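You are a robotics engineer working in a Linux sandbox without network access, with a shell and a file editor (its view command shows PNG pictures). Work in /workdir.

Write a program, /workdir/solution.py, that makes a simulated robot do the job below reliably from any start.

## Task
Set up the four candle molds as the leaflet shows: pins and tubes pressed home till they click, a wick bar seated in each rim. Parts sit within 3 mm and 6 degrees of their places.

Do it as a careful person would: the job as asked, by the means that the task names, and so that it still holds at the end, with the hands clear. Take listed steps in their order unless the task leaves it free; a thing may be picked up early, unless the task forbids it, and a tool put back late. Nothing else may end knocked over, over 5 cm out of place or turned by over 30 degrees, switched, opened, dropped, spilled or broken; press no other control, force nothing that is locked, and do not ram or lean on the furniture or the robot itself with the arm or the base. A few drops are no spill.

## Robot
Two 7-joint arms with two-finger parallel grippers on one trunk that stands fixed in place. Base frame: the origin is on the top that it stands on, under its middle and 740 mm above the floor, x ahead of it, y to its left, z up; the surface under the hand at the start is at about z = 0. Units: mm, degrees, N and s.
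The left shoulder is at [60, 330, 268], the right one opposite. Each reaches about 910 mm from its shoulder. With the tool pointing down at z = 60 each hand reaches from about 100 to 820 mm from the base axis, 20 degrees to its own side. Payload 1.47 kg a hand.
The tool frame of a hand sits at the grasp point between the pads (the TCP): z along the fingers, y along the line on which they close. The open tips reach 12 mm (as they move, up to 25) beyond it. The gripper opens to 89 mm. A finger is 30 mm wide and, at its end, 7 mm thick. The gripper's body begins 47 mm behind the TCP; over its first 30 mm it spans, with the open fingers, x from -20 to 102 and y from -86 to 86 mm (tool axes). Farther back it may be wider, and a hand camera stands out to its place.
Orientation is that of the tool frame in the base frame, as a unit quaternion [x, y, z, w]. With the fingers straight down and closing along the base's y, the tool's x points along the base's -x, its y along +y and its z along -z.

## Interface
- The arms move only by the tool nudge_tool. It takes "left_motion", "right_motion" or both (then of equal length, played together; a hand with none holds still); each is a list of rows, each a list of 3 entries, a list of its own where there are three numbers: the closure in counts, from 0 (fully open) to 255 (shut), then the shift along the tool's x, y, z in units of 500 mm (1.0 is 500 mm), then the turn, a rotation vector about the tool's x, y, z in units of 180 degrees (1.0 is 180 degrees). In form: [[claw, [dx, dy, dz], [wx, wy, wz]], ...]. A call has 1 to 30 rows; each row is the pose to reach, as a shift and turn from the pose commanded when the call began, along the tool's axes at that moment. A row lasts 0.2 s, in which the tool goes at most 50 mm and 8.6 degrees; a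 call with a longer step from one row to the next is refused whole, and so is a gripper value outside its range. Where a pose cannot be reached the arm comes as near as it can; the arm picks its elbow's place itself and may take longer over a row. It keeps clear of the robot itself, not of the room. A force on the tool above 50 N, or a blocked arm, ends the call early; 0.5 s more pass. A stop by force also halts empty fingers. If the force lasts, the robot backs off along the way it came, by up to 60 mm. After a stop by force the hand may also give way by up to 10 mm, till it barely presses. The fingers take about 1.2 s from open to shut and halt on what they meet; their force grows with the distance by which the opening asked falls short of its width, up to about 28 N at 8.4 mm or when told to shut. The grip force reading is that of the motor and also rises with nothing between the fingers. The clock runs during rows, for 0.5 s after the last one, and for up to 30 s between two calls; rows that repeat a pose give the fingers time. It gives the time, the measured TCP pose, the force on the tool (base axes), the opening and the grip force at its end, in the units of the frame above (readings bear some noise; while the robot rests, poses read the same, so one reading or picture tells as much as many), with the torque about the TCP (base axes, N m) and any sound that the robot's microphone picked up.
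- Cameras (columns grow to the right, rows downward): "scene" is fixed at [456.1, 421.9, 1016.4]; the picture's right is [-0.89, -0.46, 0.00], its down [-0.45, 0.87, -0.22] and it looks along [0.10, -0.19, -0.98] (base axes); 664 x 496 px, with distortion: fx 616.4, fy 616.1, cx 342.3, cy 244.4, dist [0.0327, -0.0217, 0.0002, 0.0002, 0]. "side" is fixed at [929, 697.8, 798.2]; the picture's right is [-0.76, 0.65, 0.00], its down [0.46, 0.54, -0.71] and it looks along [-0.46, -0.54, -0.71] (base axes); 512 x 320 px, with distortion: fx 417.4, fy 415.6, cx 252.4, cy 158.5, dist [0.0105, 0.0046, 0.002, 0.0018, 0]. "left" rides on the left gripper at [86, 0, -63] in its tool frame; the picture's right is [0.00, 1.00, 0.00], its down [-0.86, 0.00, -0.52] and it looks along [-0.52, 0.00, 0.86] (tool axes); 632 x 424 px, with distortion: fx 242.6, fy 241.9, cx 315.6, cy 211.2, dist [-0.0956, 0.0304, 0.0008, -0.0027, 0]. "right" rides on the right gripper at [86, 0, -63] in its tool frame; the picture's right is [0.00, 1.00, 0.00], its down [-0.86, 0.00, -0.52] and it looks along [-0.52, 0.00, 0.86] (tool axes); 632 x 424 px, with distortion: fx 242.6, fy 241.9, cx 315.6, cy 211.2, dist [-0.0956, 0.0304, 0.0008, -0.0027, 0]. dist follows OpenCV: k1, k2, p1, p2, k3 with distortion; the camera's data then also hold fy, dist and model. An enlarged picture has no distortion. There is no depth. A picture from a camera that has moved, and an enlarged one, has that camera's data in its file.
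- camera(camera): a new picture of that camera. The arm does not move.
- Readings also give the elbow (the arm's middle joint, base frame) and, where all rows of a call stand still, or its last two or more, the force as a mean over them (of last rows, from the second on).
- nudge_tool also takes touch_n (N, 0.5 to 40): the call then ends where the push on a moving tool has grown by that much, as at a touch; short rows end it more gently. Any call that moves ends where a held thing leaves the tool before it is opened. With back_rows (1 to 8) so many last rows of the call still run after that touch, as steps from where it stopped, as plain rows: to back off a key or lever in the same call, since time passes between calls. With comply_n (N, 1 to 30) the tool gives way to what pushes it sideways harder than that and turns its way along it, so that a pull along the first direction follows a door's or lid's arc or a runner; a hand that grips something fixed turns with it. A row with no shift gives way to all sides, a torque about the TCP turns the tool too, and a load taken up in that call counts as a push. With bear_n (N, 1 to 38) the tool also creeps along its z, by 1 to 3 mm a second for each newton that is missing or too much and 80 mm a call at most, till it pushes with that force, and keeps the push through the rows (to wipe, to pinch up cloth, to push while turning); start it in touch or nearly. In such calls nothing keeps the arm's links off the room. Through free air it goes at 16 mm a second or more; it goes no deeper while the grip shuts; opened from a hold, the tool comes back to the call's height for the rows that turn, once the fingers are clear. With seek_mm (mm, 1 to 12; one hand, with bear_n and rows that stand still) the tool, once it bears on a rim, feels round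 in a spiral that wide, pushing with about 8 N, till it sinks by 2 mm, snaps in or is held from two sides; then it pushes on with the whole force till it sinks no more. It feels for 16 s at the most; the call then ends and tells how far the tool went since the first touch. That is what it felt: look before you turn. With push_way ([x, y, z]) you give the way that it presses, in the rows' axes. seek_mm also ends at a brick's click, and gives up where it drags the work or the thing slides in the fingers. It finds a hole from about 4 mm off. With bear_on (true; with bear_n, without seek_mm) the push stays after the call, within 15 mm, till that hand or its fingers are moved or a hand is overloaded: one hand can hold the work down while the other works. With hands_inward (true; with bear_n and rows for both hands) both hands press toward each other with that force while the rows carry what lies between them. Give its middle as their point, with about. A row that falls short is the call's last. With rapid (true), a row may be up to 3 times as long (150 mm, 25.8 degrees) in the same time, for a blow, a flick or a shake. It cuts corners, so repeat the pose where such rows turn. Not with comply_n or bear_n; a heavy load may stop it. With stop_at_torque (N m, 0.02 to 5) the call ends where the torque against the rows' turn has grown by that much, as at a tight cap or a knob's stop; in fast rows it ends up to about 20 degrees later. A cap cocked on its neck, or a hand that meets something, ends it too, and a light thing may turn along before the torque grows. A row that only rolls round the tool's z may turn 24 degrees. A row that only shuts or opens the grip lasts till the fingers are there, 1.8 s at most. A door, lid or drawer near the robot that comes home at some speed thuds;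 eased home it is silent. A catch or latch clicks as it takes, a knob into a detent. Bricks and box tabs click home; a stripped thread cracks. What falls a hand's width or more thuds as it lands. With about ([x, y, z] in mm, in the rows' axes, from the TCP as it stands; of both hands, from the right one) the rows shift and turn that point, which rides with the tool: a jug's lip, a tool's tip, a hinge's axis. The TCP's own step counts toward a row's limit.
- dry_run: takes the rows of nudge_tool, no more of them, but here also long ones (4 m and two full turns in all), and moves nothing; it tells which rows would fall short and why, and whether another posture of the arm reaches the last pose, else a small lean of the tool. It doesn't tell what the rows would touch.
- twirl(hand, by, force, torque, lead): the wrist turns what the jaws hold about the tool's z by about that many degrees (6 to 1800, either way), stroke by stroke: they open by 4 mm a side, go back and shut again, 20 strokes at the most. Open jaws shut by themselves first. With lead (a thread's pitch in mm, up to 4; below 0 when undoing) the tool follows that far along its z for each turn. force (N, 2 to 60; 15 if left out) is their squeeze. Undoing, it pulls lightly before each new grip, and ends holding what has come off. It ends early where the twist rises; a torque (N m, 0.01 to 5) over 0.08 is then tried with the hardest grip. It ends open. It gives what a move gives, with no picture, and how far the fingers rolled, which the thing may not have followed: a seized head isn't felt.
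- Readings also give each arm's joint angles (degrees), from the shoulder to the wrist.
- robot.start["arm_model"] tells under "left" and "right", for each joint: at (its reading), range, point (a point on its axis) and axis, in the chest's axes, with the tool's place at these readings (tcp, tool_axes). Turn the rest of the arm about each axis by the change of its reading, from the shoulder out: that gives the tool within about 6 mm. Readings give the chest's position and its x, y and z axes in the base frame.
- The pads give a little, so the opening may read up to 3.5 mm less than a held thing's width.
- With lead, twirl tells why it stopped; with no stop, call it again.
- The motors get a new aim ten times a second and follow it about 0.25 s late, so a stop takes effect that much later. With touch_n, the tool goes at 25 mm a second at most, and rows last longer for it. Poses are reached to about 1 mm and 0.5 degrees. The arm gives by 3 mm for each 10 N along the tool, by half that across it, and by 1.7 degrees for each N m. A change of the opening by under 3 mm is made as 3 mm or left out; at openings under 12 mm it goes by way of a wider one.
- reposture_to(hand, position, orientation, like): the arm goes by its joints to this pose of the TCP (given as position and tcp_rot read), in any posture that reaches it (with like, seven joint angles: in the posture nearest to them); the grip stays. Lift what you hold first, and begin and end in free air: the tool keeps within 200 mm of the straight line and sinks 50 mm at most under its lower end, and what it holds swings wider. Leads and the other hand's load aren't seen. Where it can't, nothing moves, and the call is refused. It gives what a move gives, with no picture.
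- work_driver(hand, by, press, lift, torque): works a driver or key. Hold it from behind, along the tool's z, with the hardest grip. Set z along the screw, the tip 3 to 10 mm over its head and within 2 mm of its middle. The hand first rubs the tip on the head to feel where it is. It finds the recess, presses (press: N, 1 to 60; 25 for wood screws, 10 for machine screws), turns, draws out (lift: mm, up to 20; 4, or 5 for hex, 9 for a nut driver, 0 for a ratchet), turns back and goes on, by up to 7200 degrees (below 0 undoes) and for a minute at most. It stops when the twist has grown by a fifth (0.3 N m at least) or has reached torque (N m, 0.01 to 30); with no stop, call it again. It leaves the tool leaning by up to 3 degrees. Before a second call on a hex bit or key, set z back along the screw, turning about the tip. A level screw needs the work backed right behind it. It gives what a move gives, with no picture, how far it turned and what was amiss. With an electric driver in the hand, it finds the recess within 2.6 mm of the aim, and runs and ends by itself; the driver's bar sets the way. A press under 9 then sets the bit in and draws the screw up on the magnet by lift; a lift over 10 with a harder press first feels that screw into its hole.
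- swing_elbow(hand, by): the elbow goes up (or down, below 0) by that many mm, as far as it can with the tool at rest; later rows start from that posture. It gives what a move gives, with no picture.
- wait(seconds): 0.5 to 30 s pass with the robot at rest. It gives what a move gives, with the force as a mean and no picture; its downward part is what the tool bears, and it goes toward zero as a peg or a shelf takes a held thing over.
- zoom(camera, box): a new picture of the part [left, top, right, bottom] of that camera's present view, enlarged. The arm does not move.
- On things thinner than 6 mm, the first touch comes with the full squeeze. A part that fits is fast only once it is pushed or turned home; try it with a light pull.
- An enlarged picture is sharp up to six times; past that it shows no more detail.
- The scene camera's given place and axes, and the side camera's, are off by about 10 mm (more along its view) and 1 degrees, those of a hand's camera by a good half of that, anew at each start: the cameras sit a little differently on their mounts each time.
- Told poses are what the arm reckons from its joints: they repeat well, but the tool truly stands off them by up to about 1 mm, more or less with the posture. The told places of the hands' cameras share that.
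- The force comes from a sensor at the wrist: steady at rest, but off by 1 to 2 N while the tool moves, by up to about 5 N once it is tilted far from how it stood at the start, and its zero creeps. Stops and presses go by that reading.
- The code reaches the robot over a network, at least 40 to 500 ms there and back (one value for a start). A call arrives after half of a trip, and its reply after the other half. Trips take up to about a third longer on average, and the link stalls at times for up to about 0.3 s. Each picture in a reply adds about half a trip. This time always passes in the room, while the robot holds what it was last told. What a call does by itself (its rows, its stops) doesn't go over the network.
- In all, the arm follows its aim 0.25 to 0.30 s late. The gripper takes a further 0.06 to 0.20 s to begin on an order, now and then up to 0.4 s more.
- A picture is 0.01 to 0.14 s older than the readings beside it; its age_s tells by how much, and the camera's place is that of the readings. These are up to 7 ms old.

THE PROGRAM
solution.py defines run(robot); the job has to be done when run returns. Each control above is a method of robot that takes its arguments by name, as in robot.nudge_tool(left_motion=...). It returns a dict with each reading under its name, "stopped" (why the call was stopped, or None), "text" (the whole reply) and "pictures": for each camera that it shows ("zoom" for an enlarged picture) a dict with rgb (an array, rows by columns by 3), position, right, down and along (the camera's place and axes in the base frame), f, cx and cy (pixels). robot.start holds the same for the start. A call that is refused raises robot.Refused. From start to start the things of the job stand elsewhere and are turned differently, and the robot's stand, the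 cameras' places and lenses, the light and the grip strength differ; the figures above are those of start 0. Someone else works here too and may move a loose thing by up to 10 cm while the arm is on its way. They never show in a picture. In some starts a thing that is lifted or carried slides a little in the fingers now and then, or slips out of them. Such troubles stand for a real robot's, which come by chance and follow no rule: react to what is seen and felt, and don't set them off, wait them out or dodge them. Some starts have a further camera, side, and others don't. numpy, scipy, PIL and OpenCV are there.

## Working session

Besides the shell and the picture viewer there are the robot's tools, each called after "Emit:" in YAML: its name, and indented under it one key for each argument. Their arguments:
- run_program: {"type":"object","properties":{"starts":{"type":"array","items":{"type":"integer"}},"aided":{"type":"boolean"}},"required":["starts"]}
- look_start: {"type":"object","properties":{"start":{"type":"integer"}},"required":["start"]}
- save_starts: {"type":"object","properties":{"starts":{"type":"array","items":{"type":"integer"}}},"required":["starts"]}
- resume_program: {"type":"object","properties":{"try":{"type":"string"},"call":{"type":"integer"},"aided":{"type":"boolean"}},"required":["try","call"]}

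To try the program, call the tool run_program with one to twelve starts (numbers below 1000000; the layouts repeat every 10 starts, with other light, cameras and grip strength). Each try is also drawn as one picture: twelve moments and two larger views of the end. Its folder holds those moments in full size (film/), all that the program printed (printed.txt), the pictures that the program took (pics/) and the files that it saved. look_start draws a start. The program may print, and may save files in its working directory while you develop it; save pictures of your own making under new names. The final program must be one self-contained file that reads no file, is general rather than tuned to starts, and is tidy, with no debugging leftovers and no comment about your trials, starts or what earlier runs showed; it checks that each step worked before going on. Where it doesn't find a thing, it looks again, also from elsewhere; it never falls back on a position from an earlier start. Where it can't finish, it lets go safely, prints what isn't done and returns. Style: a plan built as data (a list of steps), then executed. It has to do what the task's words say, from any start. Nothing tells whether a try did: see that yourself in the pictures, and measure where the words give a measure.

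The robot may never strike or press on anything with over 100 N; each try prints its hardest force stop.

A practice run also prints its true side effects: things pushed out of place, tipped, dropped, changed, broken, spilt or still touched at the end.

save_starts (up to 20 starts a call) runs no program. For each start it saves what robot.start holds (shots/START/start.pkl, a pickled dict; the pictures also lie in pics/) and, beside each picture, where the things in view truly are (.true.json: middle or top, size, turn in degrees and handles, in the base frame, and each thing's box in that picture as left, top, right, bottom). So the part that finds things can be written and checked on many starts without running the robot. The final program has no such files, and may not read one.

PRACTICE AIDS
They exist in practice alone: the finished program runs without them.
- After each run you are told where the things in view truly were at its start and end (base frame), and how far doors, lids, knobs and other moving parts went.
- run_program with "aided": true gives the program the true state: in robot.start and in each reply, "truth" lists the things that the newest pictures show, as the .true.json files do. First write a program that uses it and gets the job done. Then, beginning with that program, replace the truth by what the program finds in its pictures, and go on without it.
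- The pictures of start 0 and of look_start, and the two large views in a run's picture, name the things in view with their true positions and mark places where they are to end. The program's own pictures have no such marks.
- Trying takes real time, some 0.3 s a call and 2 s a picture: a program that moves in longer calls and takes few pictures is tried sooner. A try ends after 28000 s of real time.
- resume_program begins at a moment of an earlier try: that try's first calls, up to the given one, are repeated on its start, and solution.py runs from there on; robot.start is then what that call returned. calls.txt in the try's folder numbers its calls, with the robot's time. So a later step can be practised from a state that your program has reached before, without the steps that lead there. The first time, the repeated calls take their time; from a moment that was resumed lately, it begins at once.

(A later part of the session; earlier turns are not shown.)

View /workdir/dev/a.png

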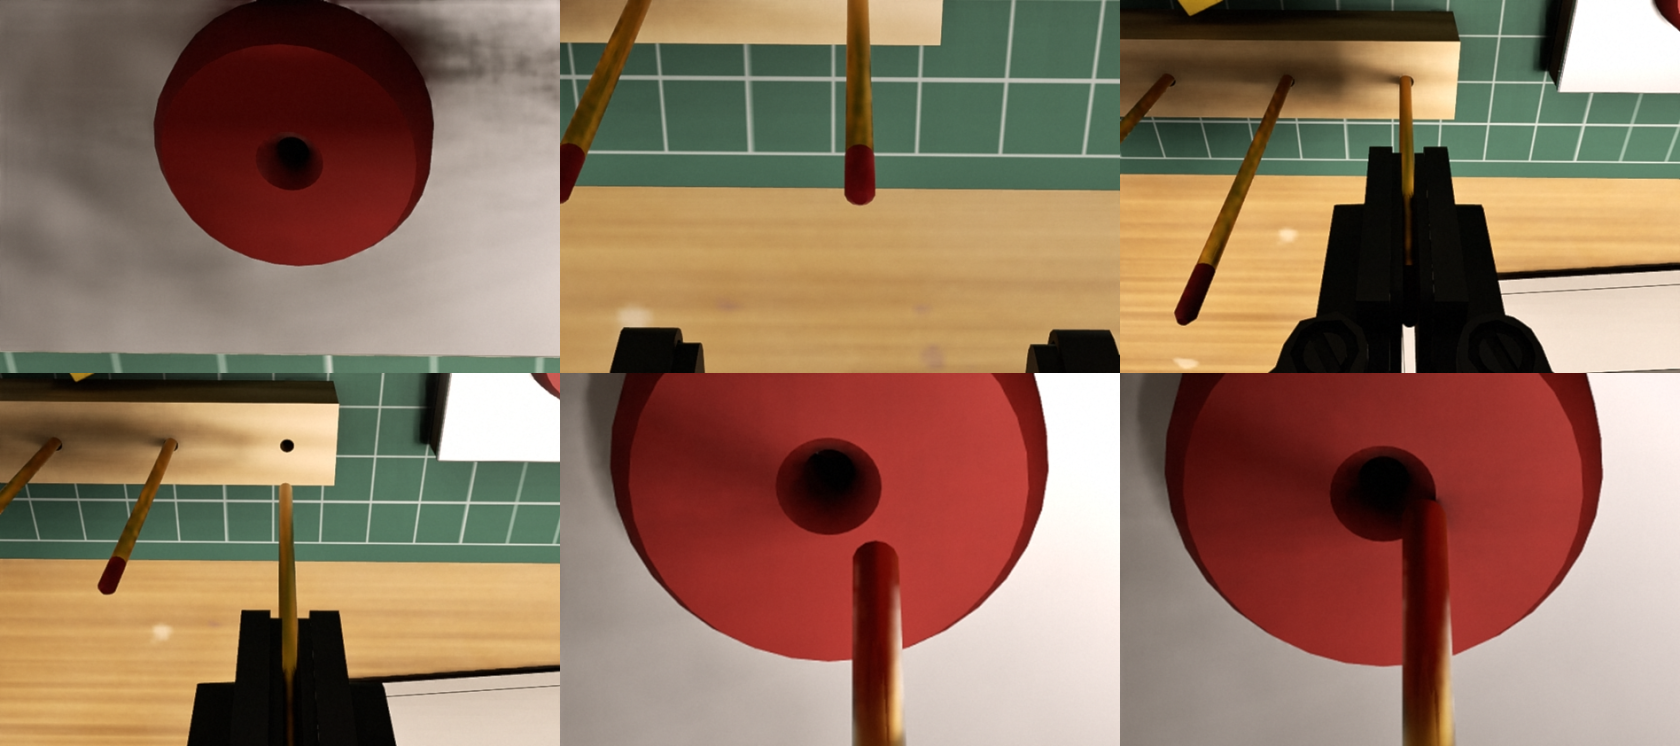

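```bash
cd /workdir/dev && wc -l src/*.py && cat src/00* src/10_geometry.py
```

```text
  210 src/10_geometry.py
  243 src/20_vision.py
  145 src/25_finding.py
  206 src/30_arm.py
  153 src/40_hand.py
  134 src/50_bench.py
   10 src/90_run.py
 1101 total
"""Sets up the four candle molds: pins, tall tubes, short tubes, then wick bars.

Poses are 4 x 4 matrices in the base frame; lengths are mm and angles degrees.
"""
import itertools
from functools import cached_property

import cv2
import numpy as np
from scipy import ndimage
from scipy.optimize import least_squares
from scipy.spatial.transform import Rotation

RANDOM = np.random.default_rng(1)


class Setback(Exception):
    """An attempt did not work out; the step may look again and retry."""


# ---------------------------------------------------------------- geometry

def frame(position=(0, 0, 0), axes=np.eye(3)):
    pose = np.eye(4)
    pose[:3, :3], pose[:3, 3] = axes, position
    return pose


def shift(x=0.0, y=0.0, z=0.0):
    return frame((x, y, z))


def turn(axis, angle):
    """A turn about x, y or z; an array of angles gives an array of poses."""
    i, j = {"x": (1, 2), "y": (2, 0), "z": (0, 1)}[axis]
    angle = np.radians(angle)
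    pose = np.tile(np.eye(4), np.shape(angle) + (1, 1))
    pose[..., i, i] = pose[..., j, j] = np.cos(angle)
    pose[..., j, i] = np.sin(angle)
    pose[..., i, j] = -np.sin(angle)
    return pose


def place(pose, points):
    """The points, given in the pose's frame, in the frame around it."""
    return points @ pose[..., :3, :3].swapaxes(-1, -2) + pose[..., None, :3, 3]


def displaced(pose, change, axes=np.eye(3)):
    """The pose shifted by change[:3] and turned by change[3:], both along the given axes."""
    change = np.asarray(change, float)
    result = np.tile(pose, change.shape[:-1] + (1, 1))
    spin = Rotation.from_rotvec(change[..., 3:] @ axes.T, degrees=True).as_matrix()
    result[..., :3, :3] = spin @ pose[:3, :3]
    result[..., :3, 3] += change[..., :3] @ axes.T
    return result


def difference(start, end):
    """The shift and the rotation vector, in base axes, that lead from start to end."""
    spin = Rotation.from_matrix(end[:3, :3] @ start[:3, :3].T).as_rotvec(degrees=True)
    return np.r_[end[:3, 3] - start[:3, 3], spin]


def raised(pose, height):
    return shift(z=height) @ pose


def heading(vector):
    return np.degrees(np.arctan2(vector[1], vector[0]))


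def lean(vector):
    """The angle between a unit vector and straight up."""
    return np.degrees(np.arccos(np.clip(vector[2], -1, 1)))


norm = np.linalg.norm
inverse = np.linalg.inv
DOWNWARD = turn("y", 180)
CORNERS = np.array(list(itertools.product((1, -1), repeat=3)))


class Solid:
    """A box, or a cylinder along its z, with a round bore along its z if one is given."""

    def __init__(self, pose, half, cylinder=False, bore=0.0):
        self.pose, self.half = pose, np.array(half, float)
        self.cylinder, self.bore = cylinder, bore

    def at(self, pose):
        return Solid(pose @ self.pose, self.half, self.cylinder, self.bore)

    def grown(self, growth):
        return Solid(self.pose, self.half + growth, self.cylinder)

    def local(self, points):
        return (points - self.pose[:3, 3]) @ self.pose[:3, :3]

    @cached_property
    def top(self):
        return self.pose[2, 3] + np.abs(self.pose[2, :3]) @ self.half

    def distance(self, points):
        """The signed distance of the points from the surface."""
        x, y, z = np.moveaxis(np.abs(self.local(points)), -1, 0)
        if self.cylinder:
            x = np.hypot(x, y) - self.half[0]
            y = np.minimum(x, 0)
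        else:
            x, y = x - self.half[0], y - self.half[1]
        z = z - self.half[2]
        outside = np.sqrt(np.maximum(x, 0) ** 2 + np.maximum(y, 0) ** 2 + np.maximum(z, 0) ** 2)
        return outside + np.minimum(np.maximum(np.maximum(x, y), z), 0)

    def hides(self, points, eye, growth=0.0):
        """Which of the points the solid hides from the eye."""
        start, half = self.local(points), np.maximum(self.half + growth, 0.01)
        way = self.local(eye) - start + 1e-9
        near, far = (-half * np.sign(way) - start) / way, (half * np.sign(way) - start) / way
        near, far = np.maximum(near.max(-1), 0), np.minimum(far.min(-1), 1)
        if self.cylinder:
            square = (way[..., :2] ** 2).sum(-1)
            closest = np.clip(-(start[..., :2] * way[..., :2]).sum(-1) / square, near, far)
            return (near < far) & (norm(start[..., :2] + closest[..., None] * way[..., :2], axis=-1) < half[0])
        return near < far

    def edges(self, eye, spacing):
        """Points on the edges and on the outline seen from the eye, with their directions."""
        points, ways = [], []

        def line(middle, axis):
            count = max(2, round(2 * self.half[axis] / spacing))
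            along = ((np.arange(count) + 0.5) / count * 2 - 1) * self.half[axis]
            ways.append(np.tile(np.eye(3)[axis], (count, 1)))
            points.append(middle + along[:, None] * ways[-1])

        def circle(radius, z):
            angle = np.linspace(0, 2 * np.pi, max(10, round(2 * np.pi * radius / spacing)), endpoint=False)
            points.append(np.c_[radius * np.cos(angle), radius * np.sin(angle), z + 0 * angle])
            ways.append(np.c_[-np.sin(angle), np.cos(angle), 0 * angle])

        eye, radius = self.local(eye), self.half[0]
        if self.bore:
            circle(self.bore, np.copysign(self.half[2], eye[2]))
        if self.cylinder:
            circle(radius, self.half[2])
            circle(radius, -self.half[2])
            if np.hypot(*eye[:2]) > radius:
                for side in (1, -1):
                    angle = np.arctan2(eye[1], eye[0]) + side * np.arccos(radius / np.hypot(*eye[:2]))
                    line(radius * np.array([np.cos(angle), np.sin(angle), 0]), 2)
        else:
            for axis, a, b in itertools.product(range(3), (1, -1), (1, -1)):
                line(self.half * np.roll([0, a, b], axis), axis)
        return place(self.pose, np.vstack(points)), np.vstack(ways) @ self.pose[:3, :3].T


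def box(middle, size, bore=0.0):
    return Solid(frame(middle), np.divide(size, 2), bore=bore)


def cylinder(radius, low, high, x=0.0, y=0.0, bore=0.0):
    return Solid(shift(x, y, (low + high) / 2), (radius, radius, (high - low) / 2), True, bore)


# ---------------------------------------------------------------- the kit

class Shape:
    """What a thing looks like: its solids, and how densely its edges are sampled."""

    def __init__(self, name, spacing, *solids):
        self.name, self.spacing, self.solids = name, spacing, solids
        self.length = 2 * solids[0].half[2]


class Thing:
    """A shape at a pose. slot is the mold that a part is in; a lost part has to be looked for."""

    def __init__(self, shape, pose):
        self.shape, self.pose, self.slot, self.lost = shape, pose, None, False

    @property
    def middle(self):
        return self.pose[:3, 3]

    @property
    def solids(self):
        return [solid.at(self.pose) for solid in self.shape.solids]

    @property
    def corners(self):
        return np.vstack([place(solid.pose, CORNERS * solid.half) for solid in self.solids])


MAT_TOP, PLATE_TOP, BASE_TOP = 8.0, 24.0, 36.0
SLOTS = (-117.0, -39.0, 39.0, 117.0)
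PIN_HOLES = [(u, -84.0) for u in (-215.0, -255.0, -295.0, -335.0)]
TUBE_RADIUS, BAR_WIDTH = 23.0, 18.0

PIN = Shape("wick pin", 4, cylinder(2, -57.5, 57.5))
TALL = Shape("tall tube", 4, cylinder(TUBE_RADIUS, -45, 45, bore=20))
SHORT = Shape("short tube", 4, cylinder(TUBE_RADIUS, -30, 30, bore=20))
BAR = Shape("wick bar", 2.5, box((0, 0, 2), (56, BAR_WIDTH, 10), bore=3), box((0, 0, -5), (36, BAR_WIDTH, 4)))
BASE = Shape("base", 3, cylinder(19, PLATE_TOP, BASE_TOP, bore=4.5))
RACK = Shape("rack", 7, *(cylinder(19, PLATE_TOP + 0.3, BASE_TOP, x=u) for u in SLOTS),
             box((0, 0, 16), (320, 90, 16)))
BOARD = Shape("board", 12, box((0, 0, 4), (760, 300, MAT_TOP)), box((-275, -84, 21), (160, 30, 26)))
LEAFLET = Shape("leaflet", 12, Solid(shift(0, 28.5, 132.5) @ turn("x", 27), (210, 1.5, 149)))
TUBES = (TALL, SHORT)cat: 'src/00*': No such file or directory
```

```bash
cd /workdir/dev && cat src/20_vision.py src/25_finding.py
```

```text
# ---------------------------------------------------------------- vision

class View:
    """A picture with its camera. fix corrects the told pose; blockers are the robot's solids in the way."""

    def __init__(self, picture, fix=np.eye(4), blockers=()):
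        self.rgb = cv2.GaussianBlur(picture["rgb"].astype("f4"), (0, 0), 0.7)
        axes = Rotation.from_matrix(np.c_[picture["right"], picture["down"], picture["along"]])
        self.told, self.fix = frame(picture["position"], axes.as_matrix()), fix
        self.focal = np.array([picture["f"], picture.get("fy", picture["f"])])
        self.centre = np.array([picture["cx"], picture["cy"]])
        self.lens = np.array(picture.get("dist", np.zeros(5)), float)
        self.size = np.array(self.rgb.shape[1::-1])
        self.fields = {}
        self.open = np.pad(np.ones(self.size[::-1] - 6, "u1"), 3)
        for solid in blockers:
            self.mask(solid)

    def mask(self, solid):
        corners = np.array(list(itertools.product((1, 0, -1), repeat=3))) * solid.half
        corners = place(solid.pose, corners)
        ahead = corners[place(inverse(self.pose), corners)[:, 2] > 15]
        if len(ahead) > 2:
            cv2.fillConvexPoly(self.open, cv2.convexHull(self.project(ahead).round().astype("i4")), 0)

    @property
    def pose(self):
        return self.told @ self.fix

    @property
    def eye(self):
        return self.pose[:3, 3]

    def project(self, points):
        pose = self.pose
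        x, y, z = np.moveaxis((points - pose[:3, 3]) @ pose[:3, :3], -1, 0)
        x, y = x / np.maximum(z, 1), y / np.maximum(z, 1)
        k1, k2, p1, p2, k3 = self.lens
        square = np.minimum(x * x + y * y, 5)
        gain = 1 + square * (k1 + square * (k2 + square * k3))
        bent = (x * gain + 2 * p1 * x * y + p2 * (square + 2 * x * x),
                y * gain + 2 * p2 * x * y + p1 * (square + 2 * y * y))
        return np.stack(bent, -1) * self.focal + self.centre

    def rays(self, pixels):
        lens = np.array([[self.focal[0], 0, self.centre[0]], [0, self.focal[1], self.centre[1]], [0, 0, 1]])
        flat = cv2.undistortPoints(np.array(pixels, float).reshape(-1, 1, 2), lens, self.lens)[:, 0]
        rays = np.c_[flat, np.ones(len(flat))] @ self.pose[:3, :3].T
        return rays / norm(rays, axis=1, keepdims=True)

    def scale(self, point):
        """Pixels to the millimetre at a point."""
        return self.focal[0] / norm(point - self.eye)

    def shows(self, points, others=()):
        shown, eye = self.sample(self.open, self.project(points)) > 0, self.eye
        for solid in others:
            shown[shown] = ~solid.hides(points[shown], eye, -0.2)
        return shown

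    def sample(self, image, pixels):
        column, row = np.moveaxis(np.clip(pixels + 0.5, 0, self.size - 1).astype(int), -1, 0)
        return image[row, column]

    @cached_property
    def slopes(self):
        """The gradient of each colour's logarithm, which shadows leave unchanged."""
        level = np.log(self.rgb + 25)
        return [cv2.Sobel(level, cv2.CV_32F, *order, scale=1 / 8) for order in ((1, 0), (0, 1))]

    def field(self, blur):
        """The direction of edges as a vector at twice their angle, of length 1 on a clear edge."""
        if blur not in self.fields:
            x, y = self.slopes
            xx, xy, yy = (x * x).mean(2), (x * y).mean(2), (y * y).mean(2)
            field = np.dstack([yy - xx, -2 * xy]) / (xx + yy + 0.025 ** 2)[..., None]
            self.fields[blur] = cv2.GaussianBlur(field, (0, 0), blur)
        return self.fields[blur]

    def colour(self, name):
        """For each pixel, from 0 to 1, how well it has that colour."""
        if name not in self.fields:
            red, green, blue = np.moveaxis(self.rgb / (self.rgb.sum(2, keepdims=True) + 20), -1, 0)
            lit = self.rgb.sum(2) / 60 - 1
            cues = {"green": [(green - red) / 0.05 - 0.4, (green - blue) / 0.02 + 0.5],
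                    "red": [(red - green - 2 * np.abs(green - blue)) / 0.1 - 1],
                    "yellow": [(green - blue - 0.7 * (red - green)) / 0.05 - 2.2, (red - green) / 0.02 + 2],
                    "grey": [2 - (red - blue) / 0.05, 2 - (green - red) / 0.03, lit]}[name]
            self.fields[name] = np.clip(np.min(cues, 0), 0, 1)
        return self.fields[name]


class Outline:
    """The edges of a shape that one view should show, in the shape's own frame."""

    def __init__(self, shape, pose, view, others):
        eye = place(inverse(pose), view.eye[None])[0]
        points, ways = [], []
        for solid in shape.solids:
            edge, way = solid.edges(eye, shape.spacing)
            hidden = np.any([other.hides(edge, eye, -0.25 if other is solid else 0.2)
                             for other in shape.solids], 0)
            points.append(edge[~hidden])
            ways.append(way[~hidden])
        points, ways = np.vstack(points), np.vstack(ways)
        shown = view.shows(place(pose, points), others)
        self.view, self.points, self.ways = view, points[shown], ways[shown]
        self.share = shown.mean()
        self.weights = norm(np.diff(view.project(place(pose, np.stack([self.points, self.points + self.ways]))),
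                                    axis=0)[0], axis=-1)

    def drawn(self, pose):
        """The pixels of the edge points, and the edges' directions there."""
        pixels = self.view.project(place(pose, self.points))
        along = self.view.project(place(pose, self.points + self.ways)) - pixels
        return pixels, along / (norm(along, axis=-1, keepdims=True) + 1e-9)

    def agreement(self, pose, blur):
        """For each point, from -1 to 1, how well the picture has an edge like it."""
        pixels, along = self.drawn(pose)
        field, x, y = self.view.sample(self.view.field(blur), pixels), along[..., 0], along[..., 1]
        return field[..., 0] * (x * x - y * y) + field[..., 1] * 2 * x * y

    def contrast(self, pose, colour):
        """How much more of a colour lies just inside the outline than just outside it."""
        hull = cv2.convexHull(self.drawn(pose)[0].astype("f4"))[:, 0]
        sides = np.roll(hull, -1, 0) - hull
        lengths = norm(sides, axis=1) + 1e-6
        outward = np.c_[sides[:, 1], -sides[:, 0]] / lengths[:, None] * 4 * self.view.scale(pose[:3, 3])
        border = hull + np.linspace(0.1, 0.9, 5)[:, None, None] * sides
        inside, outside = (self.view.sample(self.view.colour(colour), border + way) for way in (-outward, outward))
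        return np.average((inside - outside).mean(0), weights=lengths)

    def match(self, pose, reach):
        """Looks for each edge within so many pixels; returns the misfit as a function of the pose."""
        pixels, along = self.drawn(pose)
        normal = np.c_[-along[:, 1], along[:, 0]]
        offsets = np.linspace(-reach - 1, reach + 1, 31)
        spots = (pixels[:, None] + offsets[:, None] * normal[:, None]).astype("f4")
        slope = sum(cv2.remap(image, spots, None, cv2.INTER_CUBIC) * normal[:, axis, None, None]
                    for axis, image in enumerate(self.view.slopes))
        strength = norm(slope, axis=2)
        before, peak, after = strength[:, :-2], strength[:, 1:-1], strength[:, 2:]
        merit = (peak >= before) * (peak > after) * peak / (peak + 0.05) / (1 + (offsets[1:-1] / reach) ** 2)
        best = np.arange(len(pixels)), merit.argmax(1)
        between = (after - before)[best] / np.maximum(2 * (2 * peak - before - after)[best], 1e-6)
        found = offsets[1:-1][best[1]] + np.clip(between, -0.5, 0.5) * (offsets[1] - offsets[0])
        target = (pixels * normal).sum(1) + found
        weight = (merit[best] > 0) * peak[best] / (peak[best] + 0.03)
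        return lambda at: weight * ((self.view.project(place(at, self.points)) * normal).sum(-1) - target)


def outlines(shape, pose, views, others=()):
    drawn = [Outline(shape, pose, view, others) for view in views]
    return [outline for outline in drawn if outline.share > 0.25 and len(outline.points) > 8]


def agreement(drawn, pose, blur=0.6):
    if not drawn:
        return 0.0
    return np.average(np.concatenate([outline.agreement(pose, blur) for outline in drawn], -1), -1,
                      np.concatenate([outline.weights for outline in drawn]))


def polished(drawn, pose, change, spread, axes, reaches):
    """Robust least squares on the edges, with the spread as a prior on the change of pose."""
    probes = np.vstack([np.zeros(6), np.eye(6) * 0.05])
    for reach in reaches:
        misfits = [outline.match(displaced(pose, change, axes), reach) for outline in drawn]
        for _ in range(3):
            poses = displaced(pose, change + probes, axes)
            errors = np.concatenate([misfit(poses) for misfit in misfits], -1)
            slope = (errors[1:] - errors[0]).T / 0.05
            weight = 0.3 / (1 + (errors[0] / max(0.5, reach / 4)) ** 2)
            normal = slope.T @ (slope * weight[:, None]) + np.diag(spread ** -2.0)
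            change = change - np.linalg.solve(normal, slope.T @ (weight * errors[0]) + change / spread ** 2)
    return change


def fit(shape, pose, views, spread, others=(), axes=np.eye(3), tries=4):
    """The pose near the given one at which the shape's edges agree best with the views, and how well."""
    spread = np.maximum(spread, 1e-3)
    drawn = outlines(shape, pose, views, others)
    if not drawn:
        return pose, 0.0
    pixels = spread[:3].max() * max(outline.view.scale(pose[:3, 3]) for outline in drawn)
    blur = 1.5 if pixels < 10 else 3 if pixels < 30 else 5
    changes = RANDOM.normal(size=(500, 6)) * spread
    for step in (0.35, 0.15, None):
        merit = agreement(drawn, displaced(pose, changes, axes), blur)
        changes = changes[np.argsort(-merit)]
        if step:
            changes = np.repeat(changes[:25], 10, 0) + RANDOM.normal(size=(250, 6)) * spread * step
    starts = [np.zeros(6)]
    for change in changes[:60]:
        if len(starts) < tries and all(norm((change - start) / spread) > 0.6 for start in starts[1:]):
            starts.append(change)
    results = []
    for change in starts:
        for reaches in ((2 * blur, blur + 1), (2.5, 1.5)):
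            drawn = outlines(shape, displaced(pose, change, axes), views, others)
            if drawn:
                change = polished(drawn, pose, change, spread, axes, reaches)
        found = displaced(pose, change, axes)
        results.append((found, float(agreement(drawn, found)) - 0.002 * norm(change / spread) ** 2))
    return max(results, key=lambda result: result[1])


class Map:
    """How much of a colour the views show on a level rectangle, cell by cell."""

    def __init__(self, views, colour, pose, half, cell, others=()):
        self.pose, self.cell = pose, cell
        x, y = np.meshgrid(*(np.arange(-size, size + 1, cell) for size in half))
        self.points = place(pose, np.c_[x.ravel(), y.ravel(), 0 * x.ravel()])
        total, count = np.zeros(x.size), np.zeros(x.size)
        for view in views:
            shown = view.shows(self.points, others)
            total[shown] += view.sample(view.colour(colour), view.project(self.points[shown]))
            count += shown
        self.value = (total / np.maximum(count, 1)).reshape(x.shape).astype("f4")

    def oblongs(self, length, width, count):
        """The poses, x along the length, of the best oblongs of that colour."""
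        reach = np.hypot(length, width) / 2 + 3 + width / 5
        x, y = np.meshgrid(*[np.arange(-round(reach / self.cell), round(reach / self.cell) + 1) * self.cell] * 2)
        angles, responses = np.arange(0, 180, 12), []
        for angle in np.radians(angles):
            beyond = np.maximum(np.abs(x * np.cos(angle) + y * np.sin(angle)) - length / 2,
                                np.abs(y * np.cos(angle) - x * np.sin(angle)) - width / 2)
            inside, rim = beyond < 0, (beyond > 2) & (beyond < 3 + width / 5)
            responses.append(cv2.filter2D(self.value, -1, inside / inside.sum() - 0.8 * rim / rim.sum()))
        best, which = np.max(responses, 0), np.argmax(responses, 0).ravel()
        return [frame(self.points[i], self.pose[:3, :3]) @ turn("z", angles[which[i]])
                for i in peaks(best, round(width * 0.8 / self.cell), 0.2, count)]


def peaks(image, size, least, count):
    """The flat indices of the highest local maxima."""
    found = np.flatnonzero((image == ndimage.maximum_filter(image, size)) & (image > least))
    return found[np.argsort(-image.ravel()[found])][:count]


# ---------------------------------------------------------------- finding things

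def face_fit(views, colour, face, poses, spread):
    """The pose, starting from the given ones, at which a flat face has a colour and its surround lacks it."""
    thin = face.half.argmin()
    grid = np.insert(np.array(list(itertools.product(np.linspace(-1, 1, 9), repeat=2))), thin, 0, axis=1)
    border = grid[np.abs(grid).max(1) == 1]
    inside = place(face.pose, np.vstack([grid * (face.half - 12), border * (face.half - 12)]))
    outside = place(face.pose, np.vstack([border * (face.half + 12), border * (face.half + 40)]))
    points = np.vstack([inside, outside])
    weights = np.r_[np.full(len(inside), 1 / len(inside)), np.full(len(outside), -0.6 / len(outside))]
    for narrowing in (1, 0.5, 0.25, 0.1):
        poses = np.concatenate([displaced(pose, RANDOM.normal(size=(40, 6)) * spread * narrowing) for pose in poses])
        placed, merit = place(poses, points), 0
        for view in views:
            pixels = view.project(placed)
            seen = view.sample(view.open, pixels)
            merit = merit + ((view.sample(view.colour(colour), pixels) - 0.5) * seen) @ weights
        poses = poses[np.argsort(-merit)[:8]]
    return poses[0], merit.max()


def find_layout(views):
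    """The rough poses of the board, the rack and the leaflet, or None where the views do not show them."""
    guesses = Map(views, "green", shift(500, 0, MAT_TOP), (600, 800), 12).oblongs(760, 300, 1)
    if not guesses:
        return None
    board, merit = face_fit(views, "green", BOARD.solids[0], [raised(guesses[0], -MAT_TOP)] * 8, [40, 40, 0, 0, 0, 8])
    plate = box((0, 0, PLATE_TOP), (320, 90, 0))
    rack, _ = face_fit(views, "grey", plate, [board @ shift(y=side) for side in (50, -50) * 4], [20, 20, 0, 0, 0, 4])
    if (inverse(board) @ rack)[1, 3] > 0:
        board, rack = board @ turn("z", 180), rack @ turn("z", 180)
    guesses = [board @ shift(along, -310) for along in range(-250, 251, 25)]
    leaflet, _ = face_fit(views, "grey", LEAFLET.solids[0], guesses, [30, 30, 0, 0, 0, 13])
    return (board, rack, leaflet) if merit > 0.5 else None


def calibrate(views, rack):
    """The correction of a hand camera's told pose, and the rack's pose, that reconcile all its views."""
    fitted = [(view, *fit(RACK, rack, [view], [9, 9, 4, 0.7, 0.7, 2])) for view in views]
    fitted = [(view, pose) for view, pose, score in fitted if score > 0.3]
    if len(fitted) < 4:
        raise Setback("the rack is not seen clearly enough to gauge the camera")
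    prior = np.array([6, 6, 6, 1, 1, 1, 30, 30, 0.3, 0.1, 0.1, 5])
    change = np.zeros(12)

    def apply(values):
        for view in views:
            view.fix = displaced(np.eye(4), values[:6])
        return displaced(rack, values[6:])

    def errors(values):
        pose = apply(values)
        return np.concatenate([misfit(pose) for misfit in misfits] + [values / prior * 2])

    for reach in (2, 3, 2, 1.5):
        misfits = [outline.match(pose, reach) for view, pose in fitted for outline in outlines(RACK, pose, [view])]
        change = least_squares(errors, change, loss="soft_l1", f_scale=0.4, x_scale=prior).x
        fitted = [(view, apply(change)) for view, _ in fitted]
    return views[0].fix, apply(change)


def level_axes(thing):
    """Axes along a lying thing, across it and up; the base's own for a rod that stands."""
    along = thing.pose[:3, 0 if thing.shape is BAR else 2]
    if abs(along[2]) > 0.8:
        return np.eye(3)
    across = np.cross([0, 0, 1], along) / np.hypot(*along[:2])
    return np.c_[along, across, np.cross(along, across)]


def standing(thing):
    return thing.shape is not BAR and abs(thing.pose[2, 2]) > 0.8


def refit(thing, views, travel, sink, tilt, others=(), tries=4):
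    """Fits a resting thing that may be off by so many mm sideways and in height, and so many degrees in tilt."""
    spin = 8.0 if thing.shape is not PIN else 3.0
    turns = (tilt, tilt, 0) if standing(thing) else (2 * tilt if thing.shape is BAR else 0, tilt, spin)
    return fit(thing.shape, thing.pose, views, [travel, travel, sink, *turns], others, level_axes(thing), tries)


def rim_guesses(views, shape, area, half, others):
    """Where the views show a level ring at the height of a standing tube's rim."""
    x, y = np.meshgrid(*(np.arange(-size, size + 1, 2.5) for size in half))
    middles = place(raised(area, MAT_TOP + shape.length), np.c_[x.ravel(), y.ravel(), 0 * x.ravel()])
    angle = np.radians(np.arange(0, 360, 20))
    ring, way = np.c_[np.cos(angle), np.sin(angle), 0 * angle], np.c_[-np.sin(angle), np.cos(angle), 0 * angle]
    total, count = np.zeros(x.size), np.zeros(x.size)
    for view in views:
        shown = view.shows(middles, others)
        points = middles[shown, None] + ring * 21.5
        pixels = view.project(points)
        along = view.project(points + way) - pixels
        double = 2 * np.arctan2(along[..., 1], along[..., 0])
        field = view.sample(view.field(1.5), pixels)
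        total[shown] += (field[..., 0] * np.cos(double) + field[..., 1] * np.sin(double)).mean(1)
        count += shown
    found = peaks((total / np.maximum(count, 1)).reshape(x.shape), 15, 0.25, 4)
    return [shift(*middles[i] - (0, 0, shape.length / 2)) for i in found]


def guesses_for(shape, views, area, half, others, count):
    """Groups of poses worth trying for a bar or a tube in a level rectangle."""
    if shape is BAR:
        spots = Map(views, "yellow", raised(area, 16), half, 2, others).oblongs(56, BAR_WIDTH, count)
        return [[spot @ shift(z=-2) @ turn("x", roll) for roll in (0, 90, -90, 180)] for spot in spots]
    spots = Map(views, "grey", raised(area, 32), half, 3, others).oblongs(shape.length, 2 * TUBE_RADIUS, count)
    return ([[spot @ shift(z=-2) @ turn("y", 90)] for spot in spots]
            + [[pose] for pose in rim_guesses(views, shape, area, half, others)])


def likeness(thing, views, others):
    """How well the views show a thing: mostly by its edges, and by its colour where that is its own."""
    drawn = outlines(thing.shape, thing.pose, views, others)
    edges = float(agreement(drawn, thing.pose))
    if standing(thing) or not drawn:
        return edges
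    colour = "yellow" if thing.shape is BAR else "grey"
    return 0.7 * edges + 0.3 * np.mean([outline.contrast(thing.pose, colour) for outline in drawn])


def detect(shapes, views, area, half, others, count):
    """Things of those shapes in a level rectangle, the clearest first, each with its score."""
    found = []
    for shape in shapes:
        for group in guesses_for(shape, views, area, half, others, count):
            near = sorted(views, key=lambda view: -view.scale(group[0][:3, 3]))
            near = [outline.view for outline in outlines(shape, group[0], near, others)][:4]
            for pose in group:
                thing = Thing(shape, pose)
                for play in [(4, 1.5, 0.5)] if standing(thing) else [(3 if shape is BAR else 6, 3, 6), (2, 1.5, 3)]:
                    thing.pose, score = refit(thing, near, *play, others, 3)
                    if score < 0.25:
                        break
                else:
                    found.append((thing, likeness(thing, near, others)))
    kept = []
    for thing, score in sorted(found, key=lambda item: -item[1]):
        taken = [*others, *(solid for other, _ in kept for solid in other.solids)]
        if all(solid.distance(thing.middle) > (4 if thing.shape is BAR else 12) for solid in taken):
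            kept.append((thing, score))
    return kept
```

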